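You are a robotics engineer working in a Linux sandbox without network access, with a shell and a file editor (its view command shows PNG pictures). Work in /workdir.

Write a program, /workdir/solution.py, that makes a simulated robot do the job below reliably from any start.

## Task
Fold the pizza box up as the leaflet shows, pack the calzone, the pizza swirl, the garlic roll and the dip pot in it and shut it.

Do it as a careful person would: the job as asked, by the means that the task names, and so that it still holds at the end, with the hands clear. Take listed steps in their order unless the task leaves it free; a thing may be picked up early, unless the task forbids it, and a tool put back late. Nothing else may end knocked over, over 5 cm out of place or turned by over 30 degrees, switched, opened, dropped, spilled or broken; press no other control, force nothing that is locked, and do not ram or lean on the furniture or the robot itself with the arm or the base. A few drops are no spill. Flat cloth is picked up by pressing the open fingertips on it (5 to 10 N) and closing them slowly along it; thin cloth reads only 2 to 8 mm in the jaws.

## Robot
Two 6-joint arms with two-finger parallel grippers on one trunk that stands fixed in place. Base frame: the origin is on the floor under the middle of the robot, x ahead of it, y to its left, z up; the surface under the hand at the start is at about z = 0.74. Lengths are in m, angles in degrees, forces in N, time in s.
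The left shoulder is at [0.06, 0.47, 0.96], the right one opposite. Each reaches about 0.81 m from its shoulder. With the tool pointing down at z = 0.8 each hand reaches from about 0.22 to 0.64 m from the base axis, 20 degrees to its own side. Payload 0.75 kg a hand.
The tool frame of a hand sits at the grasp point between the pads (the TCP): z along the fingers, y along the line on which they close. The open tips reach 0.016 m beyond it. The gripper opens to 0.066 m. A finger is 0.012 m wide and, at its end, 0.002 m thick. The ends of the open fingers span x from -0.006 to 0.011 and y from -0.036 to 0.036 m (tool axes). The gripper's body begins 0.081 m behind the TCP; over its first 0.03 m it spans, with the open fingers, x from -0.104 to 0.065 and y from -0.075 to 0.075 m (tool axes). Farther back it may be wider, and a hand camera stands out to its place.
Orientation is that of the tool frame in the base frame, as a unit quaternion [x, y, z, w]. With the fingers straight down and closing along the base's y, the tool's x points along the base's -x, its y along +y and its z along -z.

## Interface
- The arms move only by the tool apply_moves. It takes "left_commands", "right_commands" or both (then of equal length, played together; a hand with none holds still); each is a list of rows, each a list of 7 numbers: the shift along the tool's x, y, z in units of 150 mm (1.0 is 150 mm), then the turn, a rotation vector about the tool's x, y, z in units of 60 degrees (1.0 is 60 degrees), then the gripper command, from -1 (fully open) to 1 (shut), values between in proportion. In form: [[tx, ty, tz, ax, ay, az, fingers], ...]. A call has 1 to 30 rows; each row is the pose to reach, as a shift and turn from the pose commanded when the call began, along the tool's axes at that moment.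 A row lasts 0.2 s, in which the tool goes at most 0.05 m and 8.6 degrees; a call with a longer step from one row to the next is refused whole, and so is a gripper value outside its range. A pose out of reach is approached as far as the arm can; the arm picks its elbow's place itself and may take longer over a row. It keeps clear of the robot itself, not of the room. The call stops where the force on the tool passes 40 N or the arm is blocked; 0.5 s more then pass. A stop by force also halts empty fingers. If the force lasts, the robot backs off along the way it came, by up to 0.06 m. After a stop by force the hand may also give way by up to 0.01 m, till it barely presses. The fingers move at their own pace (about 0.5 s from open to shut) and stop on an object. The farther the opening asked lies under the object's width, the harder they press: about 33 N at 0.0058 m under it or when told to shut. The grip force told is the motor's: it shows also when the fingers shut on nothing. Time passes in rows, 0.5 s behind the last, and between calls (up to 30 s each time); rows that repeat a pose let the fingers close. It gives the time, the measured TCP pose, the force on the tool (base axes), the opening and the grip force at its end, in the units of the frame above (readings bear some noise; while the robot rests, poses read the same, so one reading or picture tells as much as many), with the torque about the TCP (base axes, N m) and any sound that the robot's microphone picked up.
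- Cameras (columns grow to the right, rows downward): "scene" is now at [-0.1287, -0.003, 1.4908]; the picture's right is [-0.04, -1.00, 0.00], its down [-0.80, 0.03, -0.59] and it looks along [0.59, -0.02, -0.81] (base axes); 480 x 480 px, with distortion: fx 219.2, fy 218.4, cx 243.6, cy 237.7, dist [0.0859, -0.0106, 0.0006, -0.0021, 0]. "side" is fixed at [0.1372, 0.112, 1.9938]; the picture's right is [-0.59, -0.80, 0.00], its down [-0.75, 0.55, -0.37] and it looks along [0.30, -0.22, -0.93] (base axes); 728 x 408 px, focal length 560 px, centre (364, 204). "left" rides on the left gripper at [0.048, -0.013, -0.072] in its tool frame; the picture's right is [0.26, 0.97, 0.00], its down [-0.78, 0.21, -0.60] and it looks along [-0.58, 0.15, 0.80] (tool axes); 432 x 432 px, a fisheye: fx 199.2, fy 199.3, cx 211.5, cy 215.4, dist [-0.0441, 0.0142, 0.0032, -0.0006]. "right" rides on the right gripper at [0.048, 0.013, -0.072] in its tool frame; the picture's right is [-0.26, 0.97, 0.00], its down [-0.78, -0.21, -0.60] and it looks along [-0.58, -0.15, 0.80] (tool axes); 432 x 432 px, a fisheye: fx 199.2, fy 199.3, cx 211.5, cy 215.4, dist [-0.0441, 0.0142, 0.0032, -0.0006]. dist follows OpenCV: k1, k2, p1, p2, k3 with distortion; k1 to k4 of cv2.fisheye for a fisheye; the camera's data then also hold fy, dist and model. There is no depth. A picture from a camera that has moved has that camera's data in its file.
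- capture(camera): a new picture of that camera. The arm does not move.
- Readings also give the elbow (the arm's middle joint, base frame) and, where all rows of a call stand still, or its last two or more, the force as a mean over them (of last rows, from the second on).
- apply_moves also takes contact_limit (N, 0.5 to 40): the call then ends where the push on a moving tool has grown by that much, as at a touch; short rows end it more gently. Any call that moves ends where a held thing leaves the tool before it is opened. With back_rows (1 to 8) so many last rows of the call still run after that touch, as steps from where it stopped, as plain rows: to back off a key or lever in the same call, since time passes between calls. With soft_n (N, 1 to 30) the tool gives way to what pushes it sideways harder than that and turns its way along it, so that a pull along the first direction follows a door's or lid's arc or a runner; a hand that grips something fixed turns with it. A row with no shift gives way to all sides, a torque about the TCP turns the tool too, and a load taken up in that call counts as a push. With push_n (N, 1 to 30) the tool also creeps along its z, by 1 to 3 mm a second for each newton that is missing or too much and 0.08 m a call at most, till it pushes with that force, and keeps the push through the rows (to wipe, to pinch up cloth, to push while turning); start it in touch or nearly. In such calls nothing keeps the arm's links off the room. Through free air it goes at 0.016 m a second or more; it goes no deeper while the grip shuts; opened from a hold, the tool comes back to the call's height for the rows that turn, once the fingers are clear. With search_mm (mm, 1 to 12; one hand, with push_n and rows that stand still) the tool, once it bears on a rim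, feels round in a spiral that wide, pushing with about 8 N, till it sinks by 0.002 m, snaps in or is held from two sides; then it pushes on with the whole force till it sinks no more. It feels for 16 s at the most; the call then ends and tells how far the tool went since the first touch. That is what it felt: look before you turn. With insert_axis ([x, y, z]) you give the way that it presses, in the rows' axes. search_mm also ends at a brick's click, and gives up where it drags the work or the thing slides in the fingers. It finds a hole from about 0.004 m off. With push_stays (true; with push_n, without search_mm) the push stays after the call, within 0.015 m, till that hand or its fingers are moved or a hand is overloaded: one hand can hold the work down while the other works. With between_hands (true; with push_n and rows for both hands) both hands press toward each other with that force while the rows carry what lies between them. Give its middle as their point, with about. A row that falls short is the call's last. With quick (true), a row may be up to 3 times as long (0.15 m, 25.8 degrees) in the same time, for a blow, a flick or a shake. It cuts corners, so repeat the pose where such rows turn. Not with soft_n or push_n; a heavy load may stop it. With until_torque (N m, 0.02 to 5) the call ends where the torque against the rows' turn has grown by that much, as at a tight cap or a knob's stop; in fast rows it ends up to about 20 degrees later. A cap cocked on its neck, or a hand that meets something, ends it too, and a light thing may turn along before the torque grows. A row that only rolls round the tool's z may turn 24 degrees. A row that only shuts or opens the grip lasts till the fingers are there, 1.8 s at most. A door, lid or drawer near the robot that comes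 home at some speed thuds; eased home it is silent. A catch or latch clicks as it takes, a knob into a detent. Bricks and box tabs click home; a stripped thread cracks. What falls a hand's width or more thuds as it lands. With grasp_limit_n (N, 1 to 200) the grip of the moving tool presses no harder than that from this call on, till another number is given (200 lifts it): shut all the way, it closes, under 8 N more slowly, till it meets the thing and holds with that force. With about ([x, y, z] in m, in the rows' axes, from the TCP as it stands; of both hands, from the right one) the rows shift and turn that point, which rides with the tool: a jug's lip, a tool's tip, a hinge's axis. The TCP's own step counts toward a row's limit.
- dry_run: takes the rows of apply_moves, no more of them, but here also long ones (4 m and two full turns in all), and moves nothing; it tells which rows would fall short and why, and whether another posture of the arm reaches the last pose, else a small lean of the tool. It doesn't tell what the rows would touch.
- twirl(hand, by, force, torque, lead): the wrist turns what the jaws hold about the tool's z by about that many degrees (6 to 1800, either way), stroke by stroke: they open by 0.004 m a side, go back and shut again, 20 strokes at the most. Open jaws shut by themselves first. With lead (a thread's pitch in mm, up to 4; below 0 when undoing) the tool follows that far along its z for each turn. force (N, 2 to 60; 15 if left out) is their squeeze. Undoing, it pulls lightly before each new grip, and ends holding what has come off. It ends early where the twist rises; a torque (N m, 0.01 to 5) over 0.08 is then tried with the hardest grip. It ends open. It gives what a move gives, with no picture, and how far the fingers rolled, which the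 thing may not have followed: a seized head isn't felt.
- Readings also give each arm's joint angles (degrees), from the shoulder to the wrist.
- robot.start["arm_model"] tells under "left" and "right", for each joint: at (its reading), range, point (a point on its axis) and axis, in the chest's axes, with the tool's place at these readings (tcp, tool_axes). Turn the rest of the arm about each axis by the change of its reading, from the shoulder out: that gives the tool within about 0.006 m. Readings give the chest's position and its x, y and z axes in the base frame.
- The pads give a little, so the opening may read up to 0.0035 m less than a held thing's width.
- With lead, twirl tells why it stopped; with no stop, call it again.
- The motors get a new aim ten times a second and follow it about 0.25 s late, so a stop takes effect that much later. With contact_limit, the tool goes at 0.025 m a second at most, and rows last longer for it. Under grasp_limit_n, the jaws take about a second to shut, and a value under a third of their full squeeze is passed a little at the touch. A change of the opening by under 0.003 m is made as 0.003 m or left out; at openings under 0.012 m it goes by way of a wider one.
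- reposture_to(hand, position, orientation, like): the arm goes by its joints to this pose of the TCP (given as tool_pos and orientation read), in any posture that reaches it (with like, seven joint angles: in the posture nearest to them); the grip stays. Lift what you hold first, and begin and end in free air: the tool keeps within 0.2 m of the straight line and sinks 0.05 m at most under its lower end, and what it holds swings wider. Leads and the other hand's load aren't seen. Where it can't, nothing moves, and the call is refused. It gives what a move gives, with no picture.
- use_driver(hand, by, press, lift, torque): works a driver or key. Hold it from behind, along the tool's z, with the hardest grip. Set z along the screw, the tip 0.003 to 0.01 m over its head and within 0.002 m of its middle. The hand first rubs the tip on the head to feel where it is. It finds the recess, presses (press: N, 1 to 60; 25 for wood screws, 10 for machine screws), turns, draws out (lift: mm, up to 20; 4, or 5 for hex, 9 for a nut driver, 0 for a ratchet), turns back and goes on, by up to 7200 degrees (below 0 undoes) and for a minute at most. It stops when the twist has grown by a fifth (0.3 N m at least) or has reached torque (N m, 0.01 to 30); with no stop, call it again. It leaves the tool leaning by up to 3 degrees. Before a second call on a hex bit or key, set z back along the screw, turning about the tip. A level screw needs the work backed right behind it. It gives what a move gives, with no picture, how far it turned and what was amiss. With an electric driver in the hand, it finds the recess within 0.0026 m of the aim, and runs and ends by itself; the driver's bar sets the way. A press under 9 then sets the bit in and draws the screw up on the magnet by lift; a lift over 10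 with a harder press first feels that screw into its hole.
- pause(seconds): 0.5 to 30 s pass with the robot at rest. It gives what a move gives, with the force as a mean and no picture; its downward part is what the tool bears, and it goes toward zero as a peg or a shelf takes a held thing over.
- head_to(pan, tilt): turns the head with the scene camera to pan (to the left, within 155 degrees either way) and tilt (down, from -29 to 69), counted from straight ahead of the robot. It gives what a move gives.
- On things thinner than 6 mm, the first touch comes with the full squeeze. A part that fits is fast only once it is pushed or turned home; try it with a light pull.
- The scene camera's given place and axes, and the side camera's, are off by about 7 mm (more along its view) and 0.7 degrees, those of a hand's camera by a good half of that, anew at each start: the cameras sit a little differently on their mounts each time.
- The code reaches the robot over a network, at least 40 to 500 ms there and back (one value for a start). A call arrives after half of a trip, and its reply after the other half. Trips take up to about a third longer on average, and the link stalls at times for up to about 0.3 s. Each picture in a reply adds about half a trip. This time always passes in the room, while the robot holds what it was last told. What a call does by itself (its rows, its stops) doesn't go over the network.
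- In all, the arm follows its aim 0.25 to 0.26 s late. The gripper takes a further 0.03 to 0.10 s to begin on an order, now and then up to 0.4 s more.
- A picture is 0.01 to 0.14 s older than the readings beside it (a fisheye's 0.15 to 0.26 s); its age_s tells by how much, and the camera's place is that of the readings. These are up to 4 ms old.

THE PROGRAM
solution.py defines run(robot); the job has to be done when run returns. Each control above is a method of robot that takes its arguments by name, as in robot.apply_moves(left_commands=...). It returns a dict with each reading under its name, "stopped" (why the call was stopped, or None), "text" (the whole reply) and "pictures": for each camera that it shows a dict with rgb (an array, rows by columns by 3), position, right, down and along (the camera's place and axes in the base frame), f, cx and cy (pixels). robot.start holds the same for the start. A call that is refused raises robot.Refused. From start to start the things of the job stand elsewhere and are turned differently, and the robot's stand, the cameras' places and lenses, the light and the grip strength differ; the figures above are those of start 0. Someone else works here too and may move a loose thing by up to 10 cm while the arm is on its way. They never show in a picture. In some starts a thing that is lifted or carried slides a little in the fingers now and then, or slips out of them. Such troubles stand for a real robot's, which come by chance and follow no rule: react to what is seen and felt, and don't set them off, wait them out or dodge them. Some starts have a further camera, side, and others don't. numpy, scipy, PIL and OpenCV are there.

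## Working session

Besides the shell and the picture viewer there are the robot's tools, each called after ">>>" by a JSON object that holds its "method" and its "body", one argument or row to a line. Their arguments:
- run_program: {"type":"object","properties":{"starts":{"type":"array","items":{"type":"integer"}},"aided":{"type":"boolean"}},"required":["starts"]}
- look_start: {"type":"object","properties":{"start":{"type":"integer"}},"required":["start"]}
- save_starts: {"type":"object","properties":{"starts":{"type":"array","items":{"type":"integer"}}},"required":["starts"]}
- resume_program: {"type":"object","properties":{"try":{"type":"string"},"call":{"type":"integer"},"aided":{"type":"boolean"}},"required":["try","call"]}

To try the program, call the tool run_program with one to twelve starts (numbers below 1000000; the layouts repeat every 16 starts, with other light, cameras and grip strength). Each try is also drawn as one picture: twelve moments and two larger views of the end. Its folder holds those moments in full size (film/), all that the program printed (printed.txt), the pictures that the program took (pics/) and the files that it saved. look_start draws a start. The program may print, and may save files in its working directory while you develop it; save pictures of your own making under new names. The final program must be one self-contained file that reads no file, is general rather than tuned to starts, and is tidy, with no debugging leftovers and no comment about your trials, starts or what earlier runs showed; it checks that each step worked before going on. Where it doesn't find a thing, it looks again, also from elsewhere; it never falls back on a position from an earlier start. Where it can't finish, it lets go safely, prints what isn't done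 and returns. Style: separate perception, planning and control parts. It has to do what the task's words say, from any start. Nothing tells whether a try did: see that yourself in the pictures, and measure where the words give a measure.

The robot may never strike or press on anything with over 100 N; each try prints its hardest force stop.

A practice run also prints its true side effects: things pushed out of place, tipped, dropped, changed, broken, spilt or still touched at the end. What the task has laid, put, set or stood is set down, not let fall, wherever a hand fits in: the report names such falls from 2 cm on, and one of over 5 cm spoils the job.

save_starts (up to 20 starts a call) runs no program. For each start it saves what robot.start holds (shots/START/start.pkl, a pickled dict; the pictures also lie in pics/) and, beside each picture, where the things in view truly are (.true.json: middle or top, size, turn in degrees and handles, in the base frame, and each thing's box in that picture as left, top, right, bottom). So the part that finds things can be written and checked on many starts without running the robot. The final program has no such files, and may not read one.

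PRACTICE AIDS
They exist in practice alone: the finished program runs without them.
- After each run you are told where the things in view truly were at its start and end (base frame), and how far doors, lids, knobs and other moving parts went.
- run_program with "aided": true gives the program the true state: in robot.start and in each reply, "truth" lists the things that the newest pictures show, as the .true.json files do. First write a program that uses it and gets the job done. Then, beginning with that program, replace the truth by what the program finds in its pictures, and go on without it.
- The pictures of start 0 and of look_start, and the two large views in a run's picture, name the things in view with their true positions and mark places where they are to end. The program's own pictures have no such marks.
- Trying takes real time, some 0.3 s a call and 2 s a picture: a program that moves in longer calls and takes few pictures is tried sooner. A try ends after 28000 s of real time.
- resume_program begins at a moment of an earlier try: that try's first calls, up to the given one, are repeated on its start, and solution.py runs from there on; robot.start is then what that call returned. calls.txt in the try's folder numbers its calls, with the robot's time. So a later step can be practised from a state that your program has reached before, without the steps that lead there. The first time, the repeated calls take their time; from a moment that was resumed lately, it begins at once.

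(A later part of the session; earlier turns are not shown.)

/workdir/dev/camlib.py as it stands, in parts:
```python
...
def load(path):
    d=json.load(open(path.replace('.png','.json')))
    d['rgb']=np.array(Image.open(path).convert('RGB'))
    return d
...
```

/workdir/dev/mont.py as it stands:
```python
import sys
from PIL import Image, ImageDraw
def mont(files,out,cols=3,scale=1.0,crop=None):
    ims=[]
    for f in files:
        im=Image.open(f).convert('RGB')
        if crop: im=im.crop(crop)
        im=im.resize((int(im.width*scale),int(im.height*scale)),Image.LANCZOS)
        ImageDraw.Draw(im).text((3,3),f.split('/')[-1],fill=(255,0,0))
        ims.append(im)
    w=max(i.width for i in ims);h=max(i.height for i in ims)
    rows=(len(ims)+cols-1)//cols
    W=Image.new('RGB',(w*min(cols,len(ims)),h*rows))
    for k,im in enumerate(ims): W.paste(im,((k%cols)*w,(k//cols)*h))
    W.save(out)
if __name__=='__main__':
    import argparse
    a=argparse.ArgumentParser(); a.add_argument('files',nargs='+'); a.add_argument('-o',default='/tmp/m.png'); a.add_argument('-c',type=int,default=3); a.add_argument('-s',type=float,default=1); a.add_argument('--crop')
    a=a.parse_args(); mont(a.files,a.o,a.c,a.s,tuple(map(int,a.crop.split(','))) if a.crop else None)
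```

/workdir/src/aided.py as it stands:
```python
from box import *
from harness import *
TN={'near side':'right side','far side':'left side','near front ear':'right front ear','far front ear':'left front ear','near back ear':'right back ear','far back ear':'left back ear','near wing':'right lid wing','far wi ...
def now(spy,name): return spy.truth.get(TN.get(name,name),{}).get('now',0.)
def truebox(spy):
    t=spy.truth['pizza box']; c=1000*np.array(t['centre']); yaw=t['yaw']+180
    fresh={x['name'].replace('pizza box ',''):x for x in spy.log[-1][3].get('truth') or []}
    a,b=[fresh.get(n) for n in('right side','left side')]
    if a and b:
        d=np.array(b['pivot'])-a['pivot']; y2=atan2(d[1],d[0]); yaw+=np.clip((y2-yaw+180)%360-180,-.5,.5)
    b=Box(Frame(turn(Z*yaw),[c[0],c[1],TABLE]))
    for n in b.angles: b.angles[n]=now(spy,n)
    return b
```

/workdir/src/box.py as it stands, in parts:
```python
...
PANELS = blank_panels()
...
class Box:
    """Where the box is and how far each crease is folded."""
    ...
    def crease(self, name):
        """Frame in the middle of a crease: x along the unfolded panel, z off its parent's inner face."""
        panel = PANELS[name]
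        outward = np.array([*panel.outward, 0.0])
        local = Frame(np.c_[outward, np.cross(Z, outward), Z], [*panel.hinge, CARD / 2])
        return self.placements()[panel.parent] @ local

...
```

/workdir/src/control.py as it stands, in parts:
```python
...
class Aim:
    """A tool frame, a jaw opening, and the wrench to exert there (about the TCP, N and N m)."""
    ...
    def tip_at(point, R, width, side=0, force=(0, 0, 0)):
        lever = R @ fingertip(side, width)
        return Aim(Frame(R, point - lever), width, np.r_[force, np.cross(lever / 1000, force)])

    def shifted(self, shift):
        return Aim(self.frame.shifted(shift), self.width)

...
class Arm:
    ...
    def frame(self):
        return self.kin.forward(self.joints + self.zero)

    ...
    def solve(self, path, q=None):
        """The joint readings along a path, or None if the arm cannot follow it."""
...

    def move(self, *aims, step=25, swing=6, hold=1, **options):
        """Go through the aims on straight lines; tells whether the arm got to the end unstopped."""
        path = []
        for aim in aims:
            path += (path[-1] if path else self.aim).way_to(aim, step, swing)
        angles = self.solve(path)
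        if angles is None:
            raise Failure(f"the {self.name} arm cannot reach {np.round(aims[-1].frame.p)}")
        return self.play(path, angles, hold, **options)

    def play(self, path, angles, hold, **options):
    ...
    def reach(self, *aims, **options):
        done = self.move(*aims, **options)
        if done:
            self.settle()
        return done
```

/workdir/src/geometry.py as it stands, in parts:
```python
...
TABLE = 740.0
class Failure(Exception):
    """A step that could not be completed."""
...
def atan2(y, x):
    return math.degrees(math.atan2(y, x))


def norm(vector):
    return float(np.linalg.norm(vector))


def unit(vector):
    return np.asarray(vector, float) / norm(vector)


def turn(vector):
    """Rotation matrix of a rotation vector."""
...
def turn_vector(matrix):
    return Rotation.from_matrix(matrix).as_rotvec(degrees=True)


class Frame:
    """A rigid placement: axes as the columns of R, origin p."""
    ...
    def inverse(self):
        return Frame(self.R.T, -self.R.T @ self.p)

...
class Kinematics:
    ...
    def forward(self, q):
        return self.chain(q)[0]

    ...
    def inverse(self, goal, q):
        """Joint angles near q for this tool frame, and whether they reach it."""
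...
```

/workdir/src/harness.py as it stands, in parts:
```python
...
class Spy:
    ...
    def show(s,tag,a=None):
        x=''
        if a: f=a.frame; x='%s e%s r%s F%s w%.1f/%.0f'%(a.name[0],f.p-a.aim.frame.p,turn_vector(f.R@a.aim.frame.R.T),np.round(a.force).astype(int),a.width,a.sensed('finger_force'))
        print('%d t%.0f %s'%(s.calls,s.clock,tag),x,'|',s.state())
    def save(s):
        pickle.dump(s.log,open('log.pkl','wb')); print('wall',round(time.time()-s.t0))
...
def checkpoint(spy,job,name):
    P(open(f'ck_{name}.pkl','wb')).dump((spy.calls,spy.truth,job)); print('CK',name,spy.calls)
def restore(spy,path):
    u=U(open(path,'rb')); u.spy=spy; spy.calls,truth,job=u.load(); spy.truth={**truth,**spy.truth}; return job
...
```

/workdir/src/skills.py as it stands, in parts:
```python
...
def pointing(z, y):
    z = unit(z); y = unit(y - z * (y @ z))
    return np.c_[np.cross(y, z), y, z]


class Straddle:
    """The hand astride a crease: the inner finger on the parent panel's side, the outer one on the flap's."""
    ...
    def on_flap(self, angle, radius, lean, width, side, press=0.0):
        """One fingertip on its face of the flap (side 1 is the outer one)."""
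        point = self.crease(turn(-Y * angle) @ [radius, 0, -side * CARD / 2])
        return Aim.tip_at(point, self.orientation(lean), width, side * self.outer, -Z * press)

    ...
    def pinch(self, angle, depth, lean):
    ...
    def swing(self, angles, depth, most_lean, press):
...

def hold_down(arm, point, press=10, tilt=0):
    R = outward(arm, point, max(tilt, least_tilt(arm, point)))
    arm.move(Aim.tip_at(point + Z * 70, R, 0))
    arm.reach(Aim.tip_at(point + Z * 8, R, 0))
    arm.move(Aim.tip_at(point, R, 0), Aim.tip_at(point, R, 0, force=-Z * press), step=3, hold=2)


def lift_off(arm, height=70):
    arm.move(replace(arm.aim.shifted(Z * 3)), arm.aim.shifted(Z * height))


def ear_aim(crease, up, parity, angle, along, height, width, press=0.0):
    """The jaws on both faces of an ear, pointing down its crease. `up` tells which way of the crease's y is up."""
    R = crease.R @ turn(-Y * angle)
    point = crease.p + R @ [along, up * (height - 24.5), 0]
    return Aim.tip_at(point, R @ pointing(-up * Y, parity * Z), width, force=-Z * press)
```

View /workdir/runs/026_start9/film/11_414s.png

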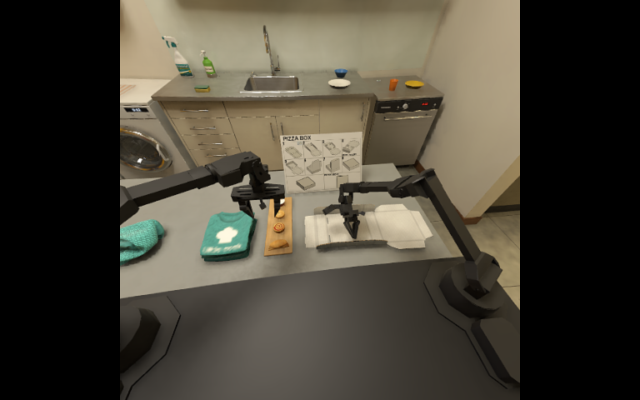

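```bash
cd /workdir; cat > /tmp/o1.py <<'E'
import sys; sys.path.insert(0,'/workdir/src')
from skills import *
from aided import *
st=pickle.load(open('/workdir/shots/9/start.pkl','rb'))
class Rb: start=st; Refused=Exception
spy=Spy(Rb()); Lf,R=restore(spy,'/workdir/runs/026_start9/ck_c.pkl')
b=truebox(spy); print(b.frame.p,R.wanted)
for name in ['near back ear','far back ear','near front ear','far front ear']:
    c=b.crease(name); up=np.sign(c.R[2,1]); along=PANELS[name].length-17
    for par in (1,-1):
        out=[]
        for a in (0,40,80,120,165):
            aim=ear_aim(c,up,par,a,along,27,0)
            res=[R.kin.inverse(aim.frame,np.array([30,0,90,0,80,q6])) for q6 in (-120,0,120)]
            out.append([q.round() for q,ok in res if ok][:1])
        print(name,par,*out)
for t in st.get('truth') or json.load(open('/workdir/shots/9/pics/000_side.true.json')) if 0 else []: print(t)
import json
d=json.load(open('/workdir/shots/9/pics/000_side.true.json'))
for t in (d if isinstance(d,list) else d['things']): print({k:v for k,v in t.items() if k not in('box',)})
E
python3 /tmp/o1.py
```

```text
[ 403. -192.  740.] [ 34.9  51.4  75.6  23.5 101.9 -59.7]
near back ear 1 [array([ 36.,  10., 141., -15.,  22., 141.])] [array([ 34.,  13., 135., -13.,  25.,  97.])] [array([ 36.,  15., 130., -12.,  28.,  58.])] [array([ 40.,  17., 127., -12.,  30.,  23.])] [array([ 46.,  17., 128., -14.,  29., -16.])]
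near back ear -1 [array([ 37.,  11., 140., -15.,  23., -38.])] [array([ 35.,  13., 136., -13.,  25., -81.])] [array([  37.,   15.,  131.,  -12.,   28., -120.])] [array([  41.,   17.,  128.,  -13.,   29., -157.])] [array([ 45.,  17., 129., -14.,  29., 164.])]
far back ear 1 [array([ 17.,  43.,  80.,   4.,  69., -73.])] [array([ 19.,  39.,  85.,   4.,  66., -32.])] [array([21., 39., 86.,  5., 66., 11.])] [array([24., 41., 82.,  5., 68., 53.])] [array([24., 46., 73.,  5., 72., 99.])]
far back ear -1 [array([ 16.,  42.,  80.,   4.,  68., 106.])] [array([ 18.,  39.,  87.,   4.,  66., 148.])] [array([  22.,   38.,   88.,    5.,   65., -169.])] [array([  24.,   40.,   83.,    6.,   67., -126.])] [array([ 25.,  46.,  73.,   5.,  72., -80.])]
near front ear 1 [array([ 62.,  37.,  90., -11.,  49., 161.])] [array([  59.,   37.,   89.,  -10.,   50., -162.])] [array([  56.,   35.,   93.,  -10.,   48., -125.])] [array([ 55.,  32., 100., -11.,  44., -86.])] [array([ 56.,  28., 107., -12.,  41., -38.])]
near front ear -1 [array([ 63.,  38.,  88., -11.,  50., -19.])] [array([ 59.,  38.,  87., -10.,  51.,  17.])] [array([ 56.,  36.,  92., -10.,  48.,  54.])] [array([ 54.,  32., 100., -11.,  44.,  94.])] [array([ 56.,  28., 108., -12.,  40., 142.])]
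far front ear 1 [] [] [array([  40.,   60.,   44.,    8.,   85., -129.])] [array([  38.,   55.,   53.,    8.,   81., -172.])] [array([ 34.,  58.,  49.,   7.,  83., 140.])]
far front ear -1 [] [] [array([40., 61., 41.,  8., 86., 51.])] [array([38., 57., 50.,  7., 82.,  8.])] [array([ 35.,  59.,  46.,   7.,  84., -40.])]
{'name': 'pizza box', 'centre': [0.403, -0.21, 0.741], 'size': [0.183, 0.193, 0.003], 'yaw': 172.0, 'tilt': 0, 'foot_top_z': [0.74, 0.743]}
{'name': 'calzone', 'centre': [0.349, 0.12, 0.762], 'size': [0.086, 0.042, 0.023], 'yaw': -84.0, 'tilt': 0, 'foot_top_z': [0.75, 0.773]}
{'name': 'pizza box inside', 'top': [0.403, -0.211, 0.743], 'size': [0.156, 0.156], 'yaw': 172.0}
{'name': 'pizza swirl', 'centre': [0.429, 0.12, 0.76], 'size': [0.051, 0.051, 0.02], 'yaw': -50.0, 'tilt': 0, 'foot_top_z': [0.75, 0.77]}
{'name': 'garlic roll', 'centre': [0.509, 0.121, 0.762], 'size': [0.049, 0.049, 0.024], 'yaw': -90.0, 'tilt': 0, 'foot_top_z': [0.75, 0.774]}
{'name': 'dip pot', 'centre': [0.587, 0.122, 0.762], 'size': [0.047, 0.047, 0.024], 'yaw': -80.0, 'tilt': 0, 'foot_top_z': [0.75, 0.774]}
{'name': 'cooling board', 'centre': [0.469, 0.121, 0.745], 'size': [0.115, 0.33, 0.01], 'yaw': -90.0, 'tilt': 0, 'foot_top_z': [0.74, 0.75]}
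{'name': 'folded class t-shirt', 'centre': [0.426, 0.323, 0.791], 'size': [0.189, 0.229, 0.021], 'yaw': -90.0, 'tilt': 0, 'foot_top_z': [0.779, 0.804]}
{'name': 'pizza box right front ear', 'centre': [0.307, -0.072, 0.741], 'handles': [[0.314, -0.05, 0.741]], 'moves': 'turns', 'axis': [0.99, -0.14, 0.0], 'pivot': [0.302, -0.101, 0.741], 'now': -0.0, 'shut_open': [90.0, 0.0]}
{'name': 'folded class t-shirt', 'centre': [0.428, 0.33, 0.771], 'size': [0.189, 0.229, 0.021], 'yaw': -89.0, 'tilt': 0, 'foot_top_z': [0.758, 0.783]}
{'name': 'pizza box right side', 'centre': [0.289, -0.193, 0.741], 'moves': 'turns', 'axis': [0.14, 0.99, 0.0], 'pivot': [0.313, -0.196, 0.741], 'now': 0.0, 'shut_open': [90.0, 0.0]}
{'name': 'pizza box inner wall', 'centre': [0.429, -0.036, 0.741], 'handles': [[0.431, -0.021, 0.741]], 'moves': 'turns', 'axis': [0.99, -0.14, 0.0], 'pivot': [0.425, -0.06, 0.741], 'now': 0.0, 'shut_open': [90.0, 0.0]}
{'name': 'folded class t-shirt', 'centre': [0.416, 0.324, 0.75], 'size': [0.189, 0.229, 0.021], 'yaw': -91.0, 'tilt': 0, 'foot_top_z': [0.74, 0.761]}
{'name': 'pizza box wall top', 'centre': [0.425, -0.063, 0.741], 'moves': 'turns', 'axis': [0.99, -0.14, 0.0], 'pivot': [0.424, -0.067, 0.741], 'now': -0.0, 'shut_open': [90.0, 0.0]}
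{'name': 'pizza box front wall', 'centre': [0.421, -0.09, 0.741], 'moves': 'turns', 'axis': [0.99, -0.14, 0.0], 'pivot': [0.417, -0.114, 0.741], 'now': -0.0, 'shut_open': [90.0, 0.0]}
{'name': 'pizza box right back ear', 'centre': [0.272, -0.312, 0.741], 'handles': [[0.273, -0.333, 0.741]], 'moves': 'turns', 'axis': [-0.99, 0.14, 0.0], 'pivot': [0.275, -0.285, 0.741], 'now': 0.0, 'shut_open': [90.0, 0.0]}
```

```bash
cd /workdir; python3 - <<'E'
s=open('src/control.py').read()
s=s.replace('''    def move(self, *aims''','''    def posture(self, frame):
        """The joint readings for a tool frame with the elbow up and the wrist bent down, or None."""
        away = frame.p - 200 * frame.R[:, 2] - self.shoulder
        start = self.kin.forward(self.kin.at).p - self.shoulder
        q = np.array([self.kin.at[0] + atan2(away[1], away[0]) - atan2(start[1], start[0]), 25, 100, 0, 60, 0])
        roll = turn_vector(self.kin.forward(q).R.T @ frame.R)[2]
        for q[5] in (roll, -roll):
            found, reached = self.kin.inverse(frame, q)
            if reached:
                return found - self.zero
        return None

    def fly(self, aim):
        """Go to an aim through free air, joint by joint, no lower than the lower end of the way."""
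        goal, start = self.posture(aim.frame), self.wanted
        if goal is None:
            raise Failure(f"the {self.name} arm cannot reach {np.round(aim.frame.p)}")
        shares = np.linspace(0, 1, 2 + int(max(np.abs(goal - start).max() / 7, norm(aim.frame.p - self.aim.frame.p) / 40)))[1:]
        angles = [start + (goal - start) * s for s in shares]
        for i, q in enumerate(angles):
            frame = self.kin.forward(q + self.zero)
            short = min(aim.frame.p[2], self.aim.frame.p[2]) - frame.p[2]
            if short > 5:
                angles[i] = self.kin.inverse(frame.shifted(Z * short), q + self.zero)[0] - self.zero
        path = [Aim(self.kin.forward(q + self.zero), aim.width) for q in angles]
        if not self.play(path, angles, 0):
            raise Failure(f"the {self.name} arm met something on its way")

    def move(self, *aims''')
open('src/control.py','w').write(s)
E
cat > solution.py <<'E'
import sys; sys.path.insert(0,'/workdir/src')
from skills import *
from aided import *
def ear(spy,arm,name,goal,wait,h=33):
    b=truebox(spy); c=b.crease(name); up=np.sign(c.R[2,1]); a0=b.angles[name]; along=PANELS[name].length-17; best=None
    hinge=c([0,up*(h-24.5),0]); out=unit(c.R[:,0]*[1,1,0]); c=Frame(np.c_[out,up*Z,np.cross(out,up*Z)],hinge)
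    E=lambda a,z,w,p=0: ear_aim(c,up,par,a,along,24.5+z,w,p)
    for par in (1,-1):
        q0=arm.posture(E(a0,0,0).frame)
        q=None if q0 is None else arm.solve([E(a,0,0) for a in np.arange(a0,goal,6)],q0)
        if q is not None:
            m=np.abs(np.array(q)[:,5]).max()
            if best is None or m<best[0]: best=(m,par)
    par=best[1]
    arm.fly(E(a0,70,20)); arm.reach(E(a0,24,20)); arm.reach(E(a0,0,20),step=12)
    arm.move(E(a0,0,0),hold=4,grasp_limit_n=200); spy.show('pinched '+name,arm); last=a0
    for g in (90,140,goal):
        arm.move(*[E(a,0,0,2) for a in np.arange(last,g+.1,(g-last)/math.ceil((g-last)/7))[1:]],swing=8); spy.show('at %d'%g,arm); last=g
    if wait: arm.reply=spy.pause(seconds=wait)
    arm.move(*[E(a,0,0) for a in np.linspace(goal,86,12)[1:]],swing=8)
    arm.move(E(86,0,16),hold=2); arm.move(E(86,70,16)); spy.show('left',arm)
def run(robot):
    spy=Spy(robot); Lf,R=restore(spy,'/workdir/runs/026_start9/ck_c.pkl'); spy.capture(camera='side')
    R.move(R.aim.shifted(Z*50))
    b=truebox(spy); s=Straddle(R,b.crease('near side'),48.1,1)
    R.fly(s.on_flap(81,28,-8,30,-1).shifted(Z*60)); s.pinch(81,20,-8)
    s.crease=Box(Frame(turn(Z*0),[365,-222,TABLE]),b.angles).crease('near side'); s.swing([82],20,55,0)
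    R.move(replace(R.aim,width=24),hold=2); R.move(R.aim.shifted(Z*60)); spy.capture(camera='side'); spy.show('placed',R)
    b=truebox(spy); hold_down(Lf,b.frame([50,178,3]),10,25); spy.show('hold',Lf)
    checkpoint(spy,(Lf,R),'a')
    ear(spy,R,'near back ear',165,0)
    ear(spy,R,'far back ear',175,0)
    ear(spy,R,'near front ear',165,5)
    lift_off(Lf,30); b=truebox(spy); hold_down(Lf,b.frame([-50,178,3]),10,25); spy.show('hold',Lf)
    ear(spy,R,'far front ear',170,0)
    lift_off(Lf,100)
    spy.capture(camera='side')
    checkpoint(spy,(Lf,R),'b')
    spy.save()
E
```

```text
(no output)
```

>>> {"method": "resume_program", "body": {
  "try": "026_start9",
  "call": 270,
  "aided": true
}}

```text
start 9: the program crashed; ended at 516 s after 55 calls; force stops 0; side effects: pizza box inner is still touched; pizza box right front ear is still touched; picture: runs/028_start9/film.png
truly, at the start (base frame, m): pizza box middle [0.403, -0.21, 0.741], turned 172.0 degrees; calzone middle [0.349, 0.12, 0.762], turned -84.0 degrees; pizza box inside top [0.403, -0.211, 0.743], turned 172.0 degrees; pizza swirl middle [0.429, 0.12, 0.76], turned -50.0 degrees; garlic roll middle [0.509, 0.121, 0.762], turned -90.0 degrees; dip pot middle [0.587, 0.122, 0.762], turned -80.0 degrees; cooling board middle [0.469, 0.121, 0.745], turned -90.0 degrees; folded class t-shirt middle [0.426, 0.323, 0.791], turned -90.0 degrees; pizza box right front ear middle [0.307, -0.072, 0.741], turned to -0.0 degrees (shut 90.0, open 0.0); folded class t-shirt middle [0.428, 0.33, 0.771], turned -89.0 degrees; pizza box right side middle [0.289, -0.193, 0.741], turned to 0.0 degrees (shut 90.0, open 0.0); pizza box inner wall middle [0.429, -0.036, 0.741], turned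 to 0.0 degrees (shut 90.0, open 0.0); folded class t-shirt middle [0.416, 0.324, 0.75], turned -91.0 degrees; pizza box wall top middle [0.425, -0.063, 0.741], turned to -0.0 degrees (shut 90.0, open 0.0); pizza box front wall middle [0.421, -0.09, 0.741], turned to -0.0 degrees (shut 90.0, open 0.0); pizza box right back ear middle [0.272, -0.312, 0.741], turned to 0.0 degrees (shut 90.0, open 0.0)
truly, at the end (base frame, m): pizza box middle [0.376, -0.225, 0.742], turned -179.0 degrees; calzone middle [0.348, 0.122, 0.762], turned -84.0 degrees; pizza box inside top [0.377, -0.227, 0.744], turned -179.0 degrees; pizza swirl middle [0.428, 0.122, 0.76], turned -50.0 degrees; garlic roll middle [0.508, 0.123, 0.762], turned -90.0 degrees; dip pot middle [0.586, 0.123, 0.762], turned -80.0 degrees; pizza box right front ear middle [0.288, -0.105, 0.765], turned to 10.7 degrees (shut 90.0, open 0.0); pizza box inner wall middle [0.374, -0.05, 0.741], turned to 0.2 degrees (shut 90.0, open 0.0); pizza box wall top middle [0.374, -0.077, 0.741], turned to -0.2 degrees (shut 90.0, open 0.0); pizza box front wall middle [0.375, -0.105, 0.741], turned to 0.5 degrees (shut 90.0, open 0.0); pizza box left front ear middle [0.471, -0.101, 0.765], turned to -0.9 degrees (shut 90.0, open 0.0); pizza box right side middle [0.284, -0.227, 0.766], turned to 88.8 degrees (shut 90.0, open 0.0); cooling board middle [0.468, 0.123, 0.745], turned -90.0 degrees; pizza box left side middle [0.472, -0.224, 0.766], turned to 79.2 degrees (shut 90.0, open 0.0); pizza box right back ear middle [0.313, -0.322, 0.768], turned to 85.2 degrees (shut 90.0, open 0.0); pizza box back wall middle [0.378, -0.346, 0.743], turned to -0.9 degrees (shut 90.0, open 0.0)
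truly, parts that move: pizza box right front ear turns from 90 (shut) to 0 (open) degrees: -0 at the start, -5.7 to 10.7 on the way, 10.7 at the end; pizza box right side turns from 90 (shut) to 0 (open) degrees: 0 at the start, 0 to 92.8 on the way, 88.8 at the end; pizza box inner wall turns from 90 (shut) to 0 (open) degrees: 0 at the start, 0 to 0.9 on the way, 0.2 at the end; pizza box wall top turns from 90 (shut) to 0 (open) degrees: -0 at the start, -0.2 to 0.6 on the way, -0.2 at the end; pizza box front wall turns from 90 (shut) to 0 (open) degrees: -0 at the start, -1.4 to 0.5 on the way, 0.5 at the end; pizza box right back ear turns from 90 (shut) to 0 (open) degrees: 0 at the start, -5.2 to 162.9 on the way, 85.2 at the end; pizza box back wall turns from 90 (shut) to 0 (open) degrees: -0 at the start, -0.9 to 0.5 on the way, -0.9 at the end; pizza box left side turns from 90 (shut) to 0 (open) degrees: 78.3 at the start, 78.2 to 89.8 on the way, 79.2 at the end
  5.9] r[ 0.8 -0.9 -1.6] F[ 7  2 -1] w2.0/30 | fS=78 fBE=-1 fFE=-1 nS=90 fW=6 nBE=163 nFE=-5 nW=10 box 371 -224 742 yaw -1 tilt 0
304 t475 left r e[-0.6  1.6  5.2] r[ 0.8 -0.5  0.2] F[-2  2 -6] w16.0/0 | fS=78 fBE=-1 fFE=-1 nS=81 fW=6 nBE=85 nFE=-5 nW=10 box 371 -224 742 yaw -1 tilt 0
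312 t488 pinched far back ear r e[0.9 2.1 1.4] r[0.3 0.  0.4] F[0 1 0] w2.0/30 | fS=88 fFE=-1 FW=-1 nS=81 fW=6 nBE=85 nFE=-5 nW=10 box 375 -225 742 yaw 1 tilt 0
313 t492 at 90 r e[-0.6  1.7  1.7] r[0.1 0.  1.1] F[-8 -5  7] w2.0/30 | fS=90 fBE=90 fFE=-1 FW=-1 nS=81 fW=6 nBE=85 nFE=-5 nW=10 box 376 -225 742 yaw 1 tilt 0
314 t494 at 140 r e[-0.7  2.2  1.7] r[ 0.2 -0.   1.3] F[-9 -4  6] w2.0/30 | fS=89 fBE=141 fFE=-1 nS=81 fW=6 nBE=85 nFE=-5 nW=10 box 376 -225 742 yaw 1 tilt 0
315 t496 at 175 r e[-5.   1.6  1.8] r[-0.5  0.7  3.1] F[-15  -6  13] w4.1/30 | fS=85 fBE=163 fFE=-1 nS=81 fW=6 nBE=85 nFE=-5 nW=10 box 376 -225 741 yaw 1 tilt 0
318 t504 left r e[0.2 1.1 3.7] r[ 0.7 -0.2  0.2] F[-1  0 -6] w16.0/0 | fS=79 fBE=88 FW=-1 nS=81 fW=6 nBE=85 nFE=-5 nW=10 box 376 -225 742 yaw 1 tilt 0
324 t515 pinched near front ear r e[ 2.8 -0.5 -0. ] r[ 0.4 -0.4 -0.2] F[1 1 2] w2.0/30 | fS=79 fBE=88 nS=88 fW=6 nBE=85 nFE=-6 nW=10 box 376 -225 742 yaw 1 tilt 0
  TEXT 325 right hand out of reach, approached as far as the arm can: row 3 (row 3: the arm would meet the other arm; short by 0.003 m and 3.0 degrees)
Traceback (most recent call last):
  File "solution.py", line 33, in run
    ear(spy,R,'near front ear',165,5)
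    ~~~^^^^^^^^^^^^^^^^^^^^^^^^^^^^^^
  File "solution.py", line 18, in ear
    arm.move(*[E(a,0,0,2) for a in np.arange(last,g+.1,(g-last)/math.ceil((g-last)/7))[1:]],swing=8); spy.show('at %d'%g,arm); last=g
    ~~~~~~~~^^^^^^^^^^^^^^^^^^^^^^^^^^^^^^^^^^^^^^^^^^^^^^^^^^^^^^^^^^^^^^^^^^^^^^^^^^^^^^^^^^^^^^^^
  File "/workdir/src/control.py", line 143, in move
    return self.play(path, angles, hold, **options)
           ~~~~~~~~~^^^^^^^^^^^^^^^^^^^^^^^^^^^^^^^
  File "/workdir/src/control.py", line 154, in play
    return self.send(rows + rows[-1:] * hold, **options)
           ~~~~~~~~~^^^^^^^^^^^^^^^^^^^^^^^^^^^^^^^^^^^^
  File "/workdir/src/control.py", line 175, in send
    raise Failure(f"the {self.name} arm fell short")
geometry.Failure: the right arm fell short
```

```bash
cd /workdir; cat runs/028_start9/printed.txt | head -30; ls runs/028_start9/pics; python3 dev/mont.py runs/028_start9/film/11*.png -c 1 -s 2
```

```text
284 t433 placed r e[0.5 0.3 4.6] r[ 0.5 -0.7  0.3] F[ 0 -1 -5] w23.8/0 | fS=78 fBE=-1 fFE=-1 nS=80 fW=6 nBE=-5 nFE=-5 nW=10 box 370 -220 741 yaw 0 tilt 0
289 t442 hold l e[ 0.5 -2.3  1.8] r[-0.3 -0.1  0.1] F[-4  5 16] w0.0/23 | fS=78 fBE=-1 fFE=-1 nS=80 fW=6 nBE=-5 nFE=-5 nW=10 box 372 -224 742 yaw 0 tilt 0
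CK a 289
298 t461 pinched near back ear r e[3.6 1.5 5.7] r[ 0.8 -1.2 -0. ] F[ 5  3 -1] w1.7/30 | fS=78 fBE=-1 fFE=-1 nS=87 fW=6 nBE=-5 nFE=-5 nW=10 box 373 -224 742 yaw 0 tilt 0
299 t465 at 90 r e[ 5.5 -1.4  3.5] r[ 0.5 -0.5 -1.2] F[-3 -6 15] w2.0/30 | fS=78 fBE=-1 fFE=-1 nS=92 fW=6 nBE=88 nFE=-5 nW=10 box 373 -224 741 yaw 0 tilt 0
300 t468 at 140 r e[ 5.2 -0.7  3.4] r[ 0.6 -0.8 -0.5] F[8 3 0] w2.0/30 | fS=78 fBE=-1 fFE=-1 nS=93 fW=6 nBE=140 nFE=-5 nW=10 box 372 -224 741 yaw 0 tilt 0
301 t469 at 165 r e[ 4.5 -0.4  5.9] r[ 0.8 -0.9 -1.6] F[ 7  2 -1] w2.0/30 | fS=78 fBE=-1 fFE=-1 nS=90 fW=6 nBE=163 nFE=-5 nW=10 box 371 -224 742 yaw -1 tilt 0
304 t475 left r e[-0.6  1.6  5.2] r[ 0.8 -0.5  0.2] F[-2  2 -6] w16.0/0 | fS=78 fBE=-1 fFE=-1 nS=81 fW=6 nBE=85 nFE=-5 nW=10 box 371 -224 742 yaw -1 tilt 0
312 t488 pinched far back ear r e[0.9 2.1 1.4] r[0.3 0.  0.4] F[0 1 0] w2.0/30 | fS=88 fFE=-1 FW=-1 nS=81 fW=6 nBE=85 nFE=-5 nW=10 box 375 -225 742 yaw 1 tilt 0
313 t492 at 90 r e[-0.6  1.7  1.7] r[0.1 0.  1.1] F[-8 -5  7] w2.0/30 | fS=90 fBE=90 fFE=-1 FW=-1 nS=81 fW=6 nBE=85 nFE=-5 nW=10 box 376 -225 742 yaw 1 tilt 0
314 t494 at 140 r e[-0.7  2.2  1.7] r[ 0.2 -0.   1.3] F[-9 -4  6] w2.0/30 | fS=89 fBE=141 fFE=-1 nS=81 fW=6 nBE=85 nFE=-5 nW=10 box 376 -225 742 yaw 1 tilt 0
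315 t496 at 175 r e[-5.   1.6  1.8] r[-0.5  0.7  3.1] F[-15  -6  13] w4.1/30 | fS=85 fBE=163 fFE=-1 nS=81 fW=6 nBE=85 nFE=-5 nW=10 box 376 -225 741 yaw 1 tilt 0
318 t504 left r e[0.2 1.1 3.7] r[ 0.7 -0.2  0.2] F[-1  0 -6] w16.0/0 | fS=79 fBE=88 FW=-1 nS=81 fW=6 nBE=85 nFE=-5 nW=10 box 376 -225 742 yaw 1 tilt 0
324 t515 pinched near front ear r e[ 2.8 -0.5 -0. ] r[ 0.4 -0.4 -0.2] F[1 1 2] w2.0/30 | fS=79 fBE=88 nS=88 fW=6 nBE=85 nFE=-6 nW=10 box 376 -225 742 yaw 1 tilt 0
  TEXT 325 right hand out of reach, approached as far as the arm can: row 3 (row 3: the arm would meet the other arm; short by 0.003 m and 3.0 degrees)
Traceback (most recent call last):
  File "solution.py", line 33, in run
    ear(spy,R,'near front ear',165,5)
    ~~~^^^^^^^^^^^^^^^^^^^^^^^^^^^^^^
  File "solution.py", line 18, in ear
    arm.move(*[E(a,0,0,2) for a in np.arange(last,g+.1,(g-last)/math.ceil((g-last)/7))[1:]],swing=8); spy.show('at %d'%g,arm); last=g
    ~~~~~~~~^^^^^^^^^^^^^^^^^^^^^^^^^^^^^^^^^^^^^^^^^^^^^^^^^^^^^^^^^^^^^^^^^^^^^^^^^^^^^^^^^^^^^^^^
  File "/workdir/src/control.py", line 143, in move
    return self.play(path, angles, hold, **options)
           ~~~~~~~~~^^^^^^^^^^^^^^^^^^^^^^^^^^^^^^^
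  File "/workdir/src/control.py", line 154, in play
314_side.json
314_side.png
327_side.json
327_side.png
```

View /workdir/runs/028_start9/film.png

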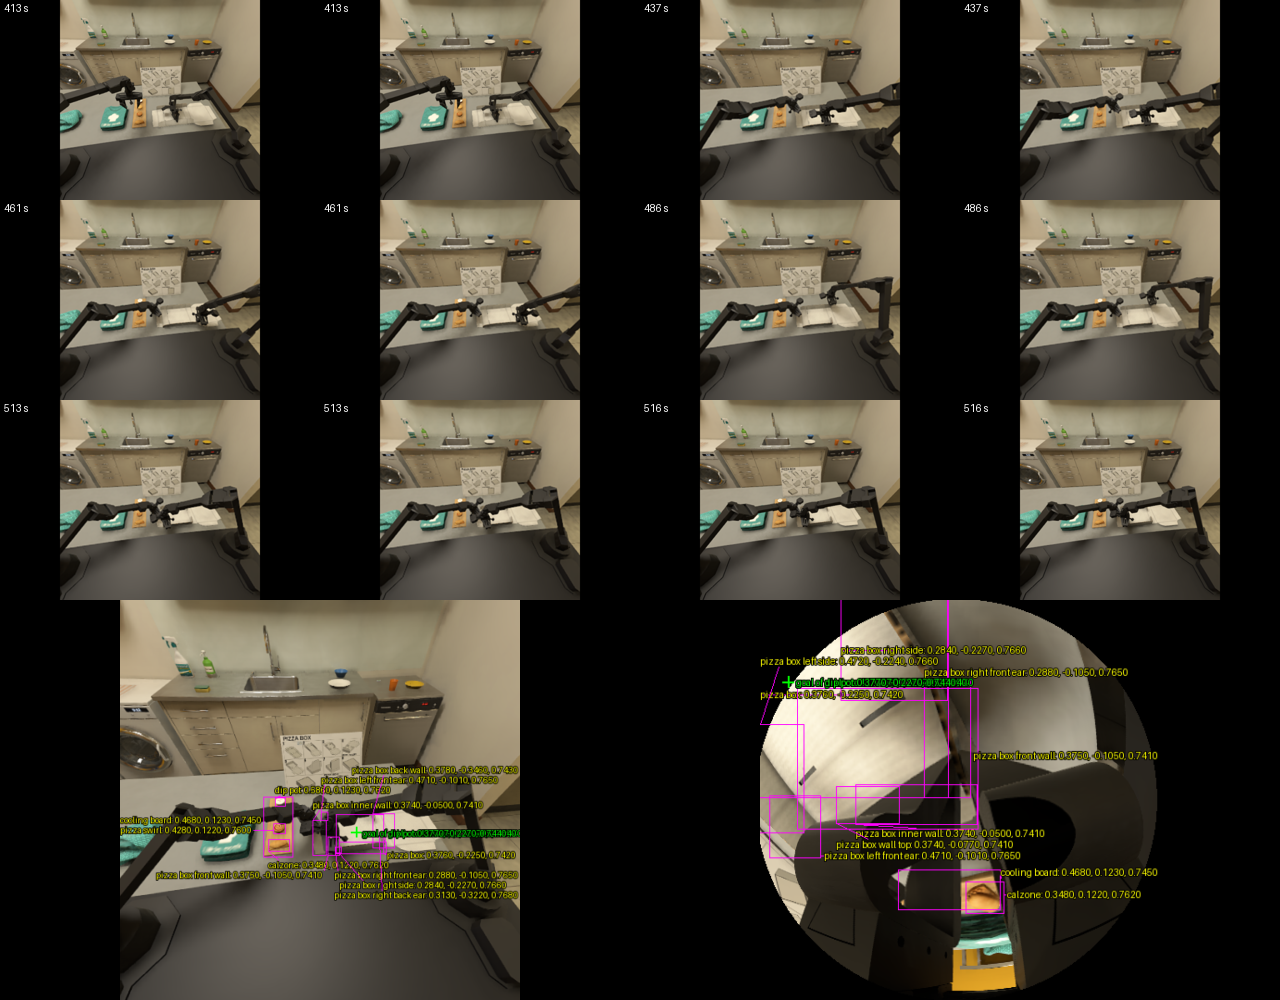

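```bash
cd /workdir; python3 - <<'E'
s=open('src/skills.py').read()
i=s.index('def hold_down'); 
s=s[:i]+'''def leaning(box, tilt, roll=0.0):
    """The tool leaning towards the box's front by `tilt`; unrolled, its camera is on the lower side."""
    return box.frame.R @ turn(-X * tilt) @ pointing(-Z, X) @ turn(Z * roll)


def hold_down(arm, point, R, press=10):
    arm.fly(Aim.tip_at(point + Z * 90, R, 0))
    arm.reach(Aim.tip_at(point + Z * 8, R, 0))
    arm.move(Aim.tip_at(point, R, 0), Aim.tip_at(point, R, 0, force=-Z * press), step=3, hold=2)


def lift_off(arm, height=70):
    arm.move(replace(arm.aim.shifted(Z * 3)), arm.aim.shifted(Z * height))


class EarGrip:
    """The jaws on both faces of an upright ear, the tool upright, its camera towards the ear's end."""

    HEIGHT = 33.0

    def __init__(self, box, name):
        crease = box.crease(name)
        self.up = np.sign(crease.R[2, 1])
        self.hinge = crease([0, self.up * (self.HEIGHT - 24.5), 0])
        self.out = unit(crease.R[:, 0] * [1, 1, 0])
        self.radius = PANELS[name].length - 17

    def aim(self, angle, width, roll=0.0, rise=0.0, press=0.0):
        along = turn(-Z * self.up * angle) @ self.out
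        R = turn(-Z * self.up * roll) @ pointing(-Z, np.cross(along, Z))
        return Aim.tip_at(self.hinge + along * self.radius + Z * rise, R, width, force=-Z * press)
'''
open('src/skills.py','w').write(s)
E
cat > solution.py <<'E'
import sys; sys.path.insert(0,'/workdir/src')
from skills import *
from aided import *
def ear(spy,arm,name,goal,wait):
    b=truebox(spy); g=EarGrip(b,name); a0=b.angles[name]
    for roll in (0,10,20,30,40,180,190,200,210):
        q0=arm.posture(g.aim(a0,0,roll).frame); r=roll%180
        if q0 is not None and abs(q0[5])<172 and arm.solve([g.aim(a,0,roll-r) for a in np.arange(a0+r,goal+5,6)],q0): break
    else: raise Failure('ear')
    print(name,roll,q0); flip=roll-r
    arm.fly(g.aim(a0,24,roll,70)); arm.reach(g.aim(a0,24,roll,24)); arm.reach(g.aim(a0,24,roll),step=12)
    arm.move(*[g.aim(a0+r*s,24-16*s,roll-r*s) for s in (.25,.5,.75,1)],g.aim(a0+r,0,flip),hold=4,grasp_limit_n=200); spy.show('pinched '+name,arm)
    arm.move(*[g.aim(a,0,flip,0,2) for a in np.linspace(a0+r,goal,24)[1:]],swing=8); spy.show('at %d'%goal,arm)
    if wait: arm.reply=spy.pause(seconds=wait)
    arm.move(*[g.aim(a,0,flip) for a in np.linspace(goal,86,12)[1:]],swing=8)
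    arm.move(g.aim(86,16,flip),hold=2); arm.move(g.aim(86,16,flip,70)); spy.show('left',arm)
def run(robot):
    spy=Spy(robot); Lf,R=restore(spy,'/workdir/runs/028_start9/ck_a.pkl'); spy.capture(camera='side')
    lift_off(Lf,30); b=truebox(spy); hold_down(Lf,b.frame([72,185,3]),leaning(b,28)); spy.show('hold',Lf)
    ear(spy,R,'near back ear',170,3)
    ear(spy,R,'far back ear',175,3)
    ear(spy,R,'near front ear',170,3)
    R.fly(Aim(Frame(R.aim.frame.R,R.aim.frame.p+[50,-120,0]),24))
    lift_off(Lf,60); b=truebox(spy); hold_down(Lf,b.frame([-72,185,3]),leaning(b,28)); spy.show('hold',Lf)
    ear(spy,R,'far front ear',170,3)
    lift_off(Lf,100)
    spy.capture(camera='side'); spy.show('done')
    checkpoint(spy,(Lf,R),'b')
    spy.save()
E
```

```text
(no output)
```

>>> {"method": "resume_program", "body": {
  "try": "028_start9",
  "call": 289,
  "aided": true
}}

```text
start 9: the program ran to its end; ended at 586 s after 65 calls; force stops 0; side effects: none; picture: runs/029_start9/film.png
truly, at the start (base frame, m): pizza box middle [0.403, -0.21, 0.741], turned 172.0 degrees; calzone middle [0.349, 0.12, 0.762], turned -84.0 degrees; pizza box inside top [0.403, -0.211, 0.743], turned 172.0 degrees; pizza swirl middle [0.429, 0.12, 0.76], turned -50.0 degrees; garlic roll middle [0.509, 0.121, 0.762], turned -90.0 degrees; dip pot middle [0.587, 0.122, 0.762], turned -80.0 degrees; cooling board middle [0.469, 0.121, 0.745], turned -90.0 degrees; folded class t-shirt middle [0.426, 0.323, 0.791], turned -90.0 degrees; pizza box right front ear middle [0.307, -0.072, 0.741], turned to -0.0 degrees (shut 90.0, open 0.0); folded class t-shirt middle [0.428, 0.33, 0.771], turned -89.0 degrees; pizza box right side middle [0.289, -0.193,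 0.741], turned to 0.0 degrees (shut 90.0, open 0.0); pizza box inner wall middle [0.429, -0.036, 0.741], turned to 0.0 degrees (shut 90.0, open 0.0); folded class t-shirt middle [0.416, 0.324, 0.75], turned -91.0 degrees; pizza box wall top middle [0.425, -0.063, 0.741], turned to -0.0 degrees (shut 90.0, open 0.0); pizza box front wall middle [0.421, -0.09, 0.741], turned to -0.0 degrees (shut 90.0, open 0.0); pizza box right back ear middle [0.272, -0.312, 0.741], turned to 0.0 degrees (shut 90.0, open 0.0)
truly, at the end (base frame, m): pizza box middle [0.376, -0.223, 0.742], turned -179.0 degrees; calzone middle [0.348, 0.122, 0.762], turned -84.0 degrees; pizza box inside top [0.376, -0.225, 0.743], turned -179.0 degrees; pizza swirl middle [0.428, 0.122, 0.76], turned -50.0 degrees; garlic roll middle [0.508, 0.123, 0.762], turned -90.0 degrees; dip pot middle [0.586, 0.123, 0.762], turned -80.0 degrees; pizza box left front ear middle [0.441, -0.127, 0.77], turned to 86.2 degrees (shut 90.0, open 0.0); pizza box right front ear middle [0.308, -0.129, 0.77], turned to 85.7 degrees (shut 90.0, open 0.0); pizza box inner wall middle [0.373, -0.048, 0.741], turned to 0.0 degrees (shut 90.0, open 0.0); pizza box wall top middle [0.373, -0.075, 0.742], turned to -0.0 degrees (shut 90.0, open 0.0); pizza box front wall middle [0.374, -0.103, 0.742], turned to 0.0 degrees (shut 90.0, open 0.0); pizza box left side middle [0.472, -0.221, 0.765], turned to 79.4 degrees (shut 90.0, open 0.0); pizza box right side middle [0.281, -0.225, 0.765], turned to 81.1 degrees (shut 90.0, open 0.0); pizza box left back ear middle [0.447, -0.316, 0.77], turned to 87.8 degrees (shut 90.0, open 0.0); pizza box right back ear middle [0.31, -0.319, 0.769], turned to 87.1 degrees (shut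 90.0, open 0.0); cooling board middle [0.468, 0.123, 0.745], turned -90.0 degrees
truly, parts that move: pizza box right front ear turns from 90 (shut) to 0 (open) degrees: -0 at the start, -5.9 to 167.2 on the way, 85.7 at the end; pizza box right side turns from 90 (shut) to 0 (open) degrees: 0 at the start, 0 to 89 on the way, 81.1 at the end; pizza box inner wall turns from 90 (shut) to 0 (open) degrees: 0 at the start, 0 to 1.6 on the way, 0 at the end; pizza box wall top turns from 90 (shut) to 0 (open) degrees: -0 at the start, -0.1 to 1 on the way, -0 at the end; pizza box front wall turns from 90 (shut) to 0 (open) degrees: -0 at the start, -3.1 to 0.4 on the way, 0 at the end; pizza box right back ear turns from 90 (shut) to 0 (open) degrees: 0 at the start, -5.2 to 161.6 on the way, 87.1 at the end; pizza box back wall turns from 90 (shut) to 0 (open) degrees: -0 at the start, -1.4 to 0.6 on the way, -0.1 at the end; pizza box left side turns from 90 (shut) to 0 (open) degrees: 78.3 at the start, 78.2 to 90.3 on the way, 79.4 at the end
 fFE=-1 nS=80 fW=6 nBE=-5 nFE=-5 nW=10 box 372 -224 742 yaw 0 tilt 0
near back ear 180 [ 29.    6.8 143.6  -1.7  29.9 128.1]
304 t471 pinched near back ear r e[ 0.7  1.5 -0.8] r[ 0.2 -0.3 -0. ] F[-1  1  2] w2.0/30 | fS=78 fBE=-1 fFE=-1 FW=-2 IW=1 nS=87 fW=6 nBE=-4 nFE=-5 nW=10 box 371 -224 742 yaw -1 tilt 0
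305 t477 at 170 r e[ 5.9 -0.5  4.2] r[ 0.7 -0.9 -2.7] F[ 8  3 -6] w3.1/30 | fS=78 fBE=-1 fFE=-1 FW=-3 IW=2 nS=85 fW=6 nBE=162 nFE=-5 nW=10 box 371 -224 745 yaw -1 tilt 1
309 t487 left r e[0.5 1.1 5. ] r[ 0.8 -0.8  0.2] F[ 0 -1 -6] w16.0/0 | fS=78 fBE=-1 fFE=-1 FW=-1 nS=81 fW=6 nBE=87 nFE=-5 nW=10 box 371 -224 742 yaw -1 tilt 0
far back ear 0 [ 16.5  30.3 101.5  -1.8  48.6 -69.8]
315 t498 pinched far back ear r e[-2.2  0.4 -2.2] r[-0.1  0.9  0. ] F[0 0 4] w2.0/30 | fS=87 fBE=-1 fFE=-1 FW=-2 IW=1 nS=81 fW=6 nBE=87 nFE=-5 nW=10 box 373 -225 742 yaw 0 tilt 0
316 t503 at 175 r e[-6.8  0.2 -1.2] r[-0.6  1.2  3.1] F[-15  -8   9] w4.8/30 | fS=84 fBE=161 fFE=-1 nS=81 fW=6 nBE=87 nFE=-5 nW=10 box 376 -226 742 yaw 0 tilt 0
320 t515 left r e[0.7 0.  4.2] r[ 0.7 -0.3  0.2] F[-2  0 -5] w16.0/0 | fS=79 fBE=88 FW=-1 nS=81 fW=6 nBE=87 nFE=-5 nW=10 box 377 -226 742 yaw 1 tilt 0
near front ear 180 [ 61.1  31.9  98.3  -1.8  50.1 -31.3]
328 t529 pinched near front ear r e[2.2 1.2 4.2] r[ 0.7 -0.2 -0.3] F[ 1  2 -2] w2.0/30 | fS=79 fBE=88 nS=87 fW=6 nBE=87 nFE=-6 nW=10 box 377 -226 742 yaw 1 tilt 0
329 t535 at 170 r e[2.2 4.  4.3] r[ 0.9 -1.1  0.8] F[ 8  8 -4] w2.0/30 | fS=79 fBE=88 nS=87 fW=6 nBE=87 nFE=167 nW=10 box 374 -225 742 yaw 0 tilt 0
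333 t545 left r e[-1.   0.4  3.6] r[ 0.3 -0.1  0. ] F[ 0  0 -6] w16.0/0 | fS=79 fBE=88 nS=81 fW=6 nBE=87 nFE=86 nW=10 box 374 -225 742 yaw 0 tilt 0
340 t556 hold l e[ 1.9 -1.8  2.2] r[-0.2 -1.  -0.8] F[-4  5 13] w0.0/24 | fS=79 fBE=88 nS=81 fW=6 nBE=87 nFE=86 nW=10 box 374 -226 742 yaw 0 tilt 0
far front ear 0 [ 42.9  53.7  55.9  -1.7  70.7 137.5]
347 t568 pinched far front ear r e[-4.9  1.8 -0.1] r[-0.   0.3  0.4] F[ 6  7 -2] w2.0/30 | fS=87 fBE=88 fFE=-1 nS=81 fW=6 nBE=87 nFE=86 nW=10 box 377 -225 742 yaw 1 tilt 0
348 t574 at 170 r e[-7.2  7.3  0.6] r[ 0.3  1.  -0.7] F[-11  -5   4] w2.7/30 | fS=88 fBE=88 fFE=163 nS=81 fW=6 nBE=87 nFE=86 nW=10 box 378 -225 742 yaw 1 tilt 0
352 t584 left r e[-2.5  2.1  2.7] r[0.  0.1 0.8] F[ 3  2 -5] w16.0/0 | fS=79 fBE=88 fFE=86 nS=81 fW=6 nBE=87 nFE=86 nW=10 box 377 -226 742 yaw 1 tilt 0
354 t586 done  | fS=79 fBE=88 fFE=86 nS=81 fW=6 nBE=87 nFE=86 nW=10 box 376 -223 742 yaw 1 tilt 0
CK b 354
wall 77
```

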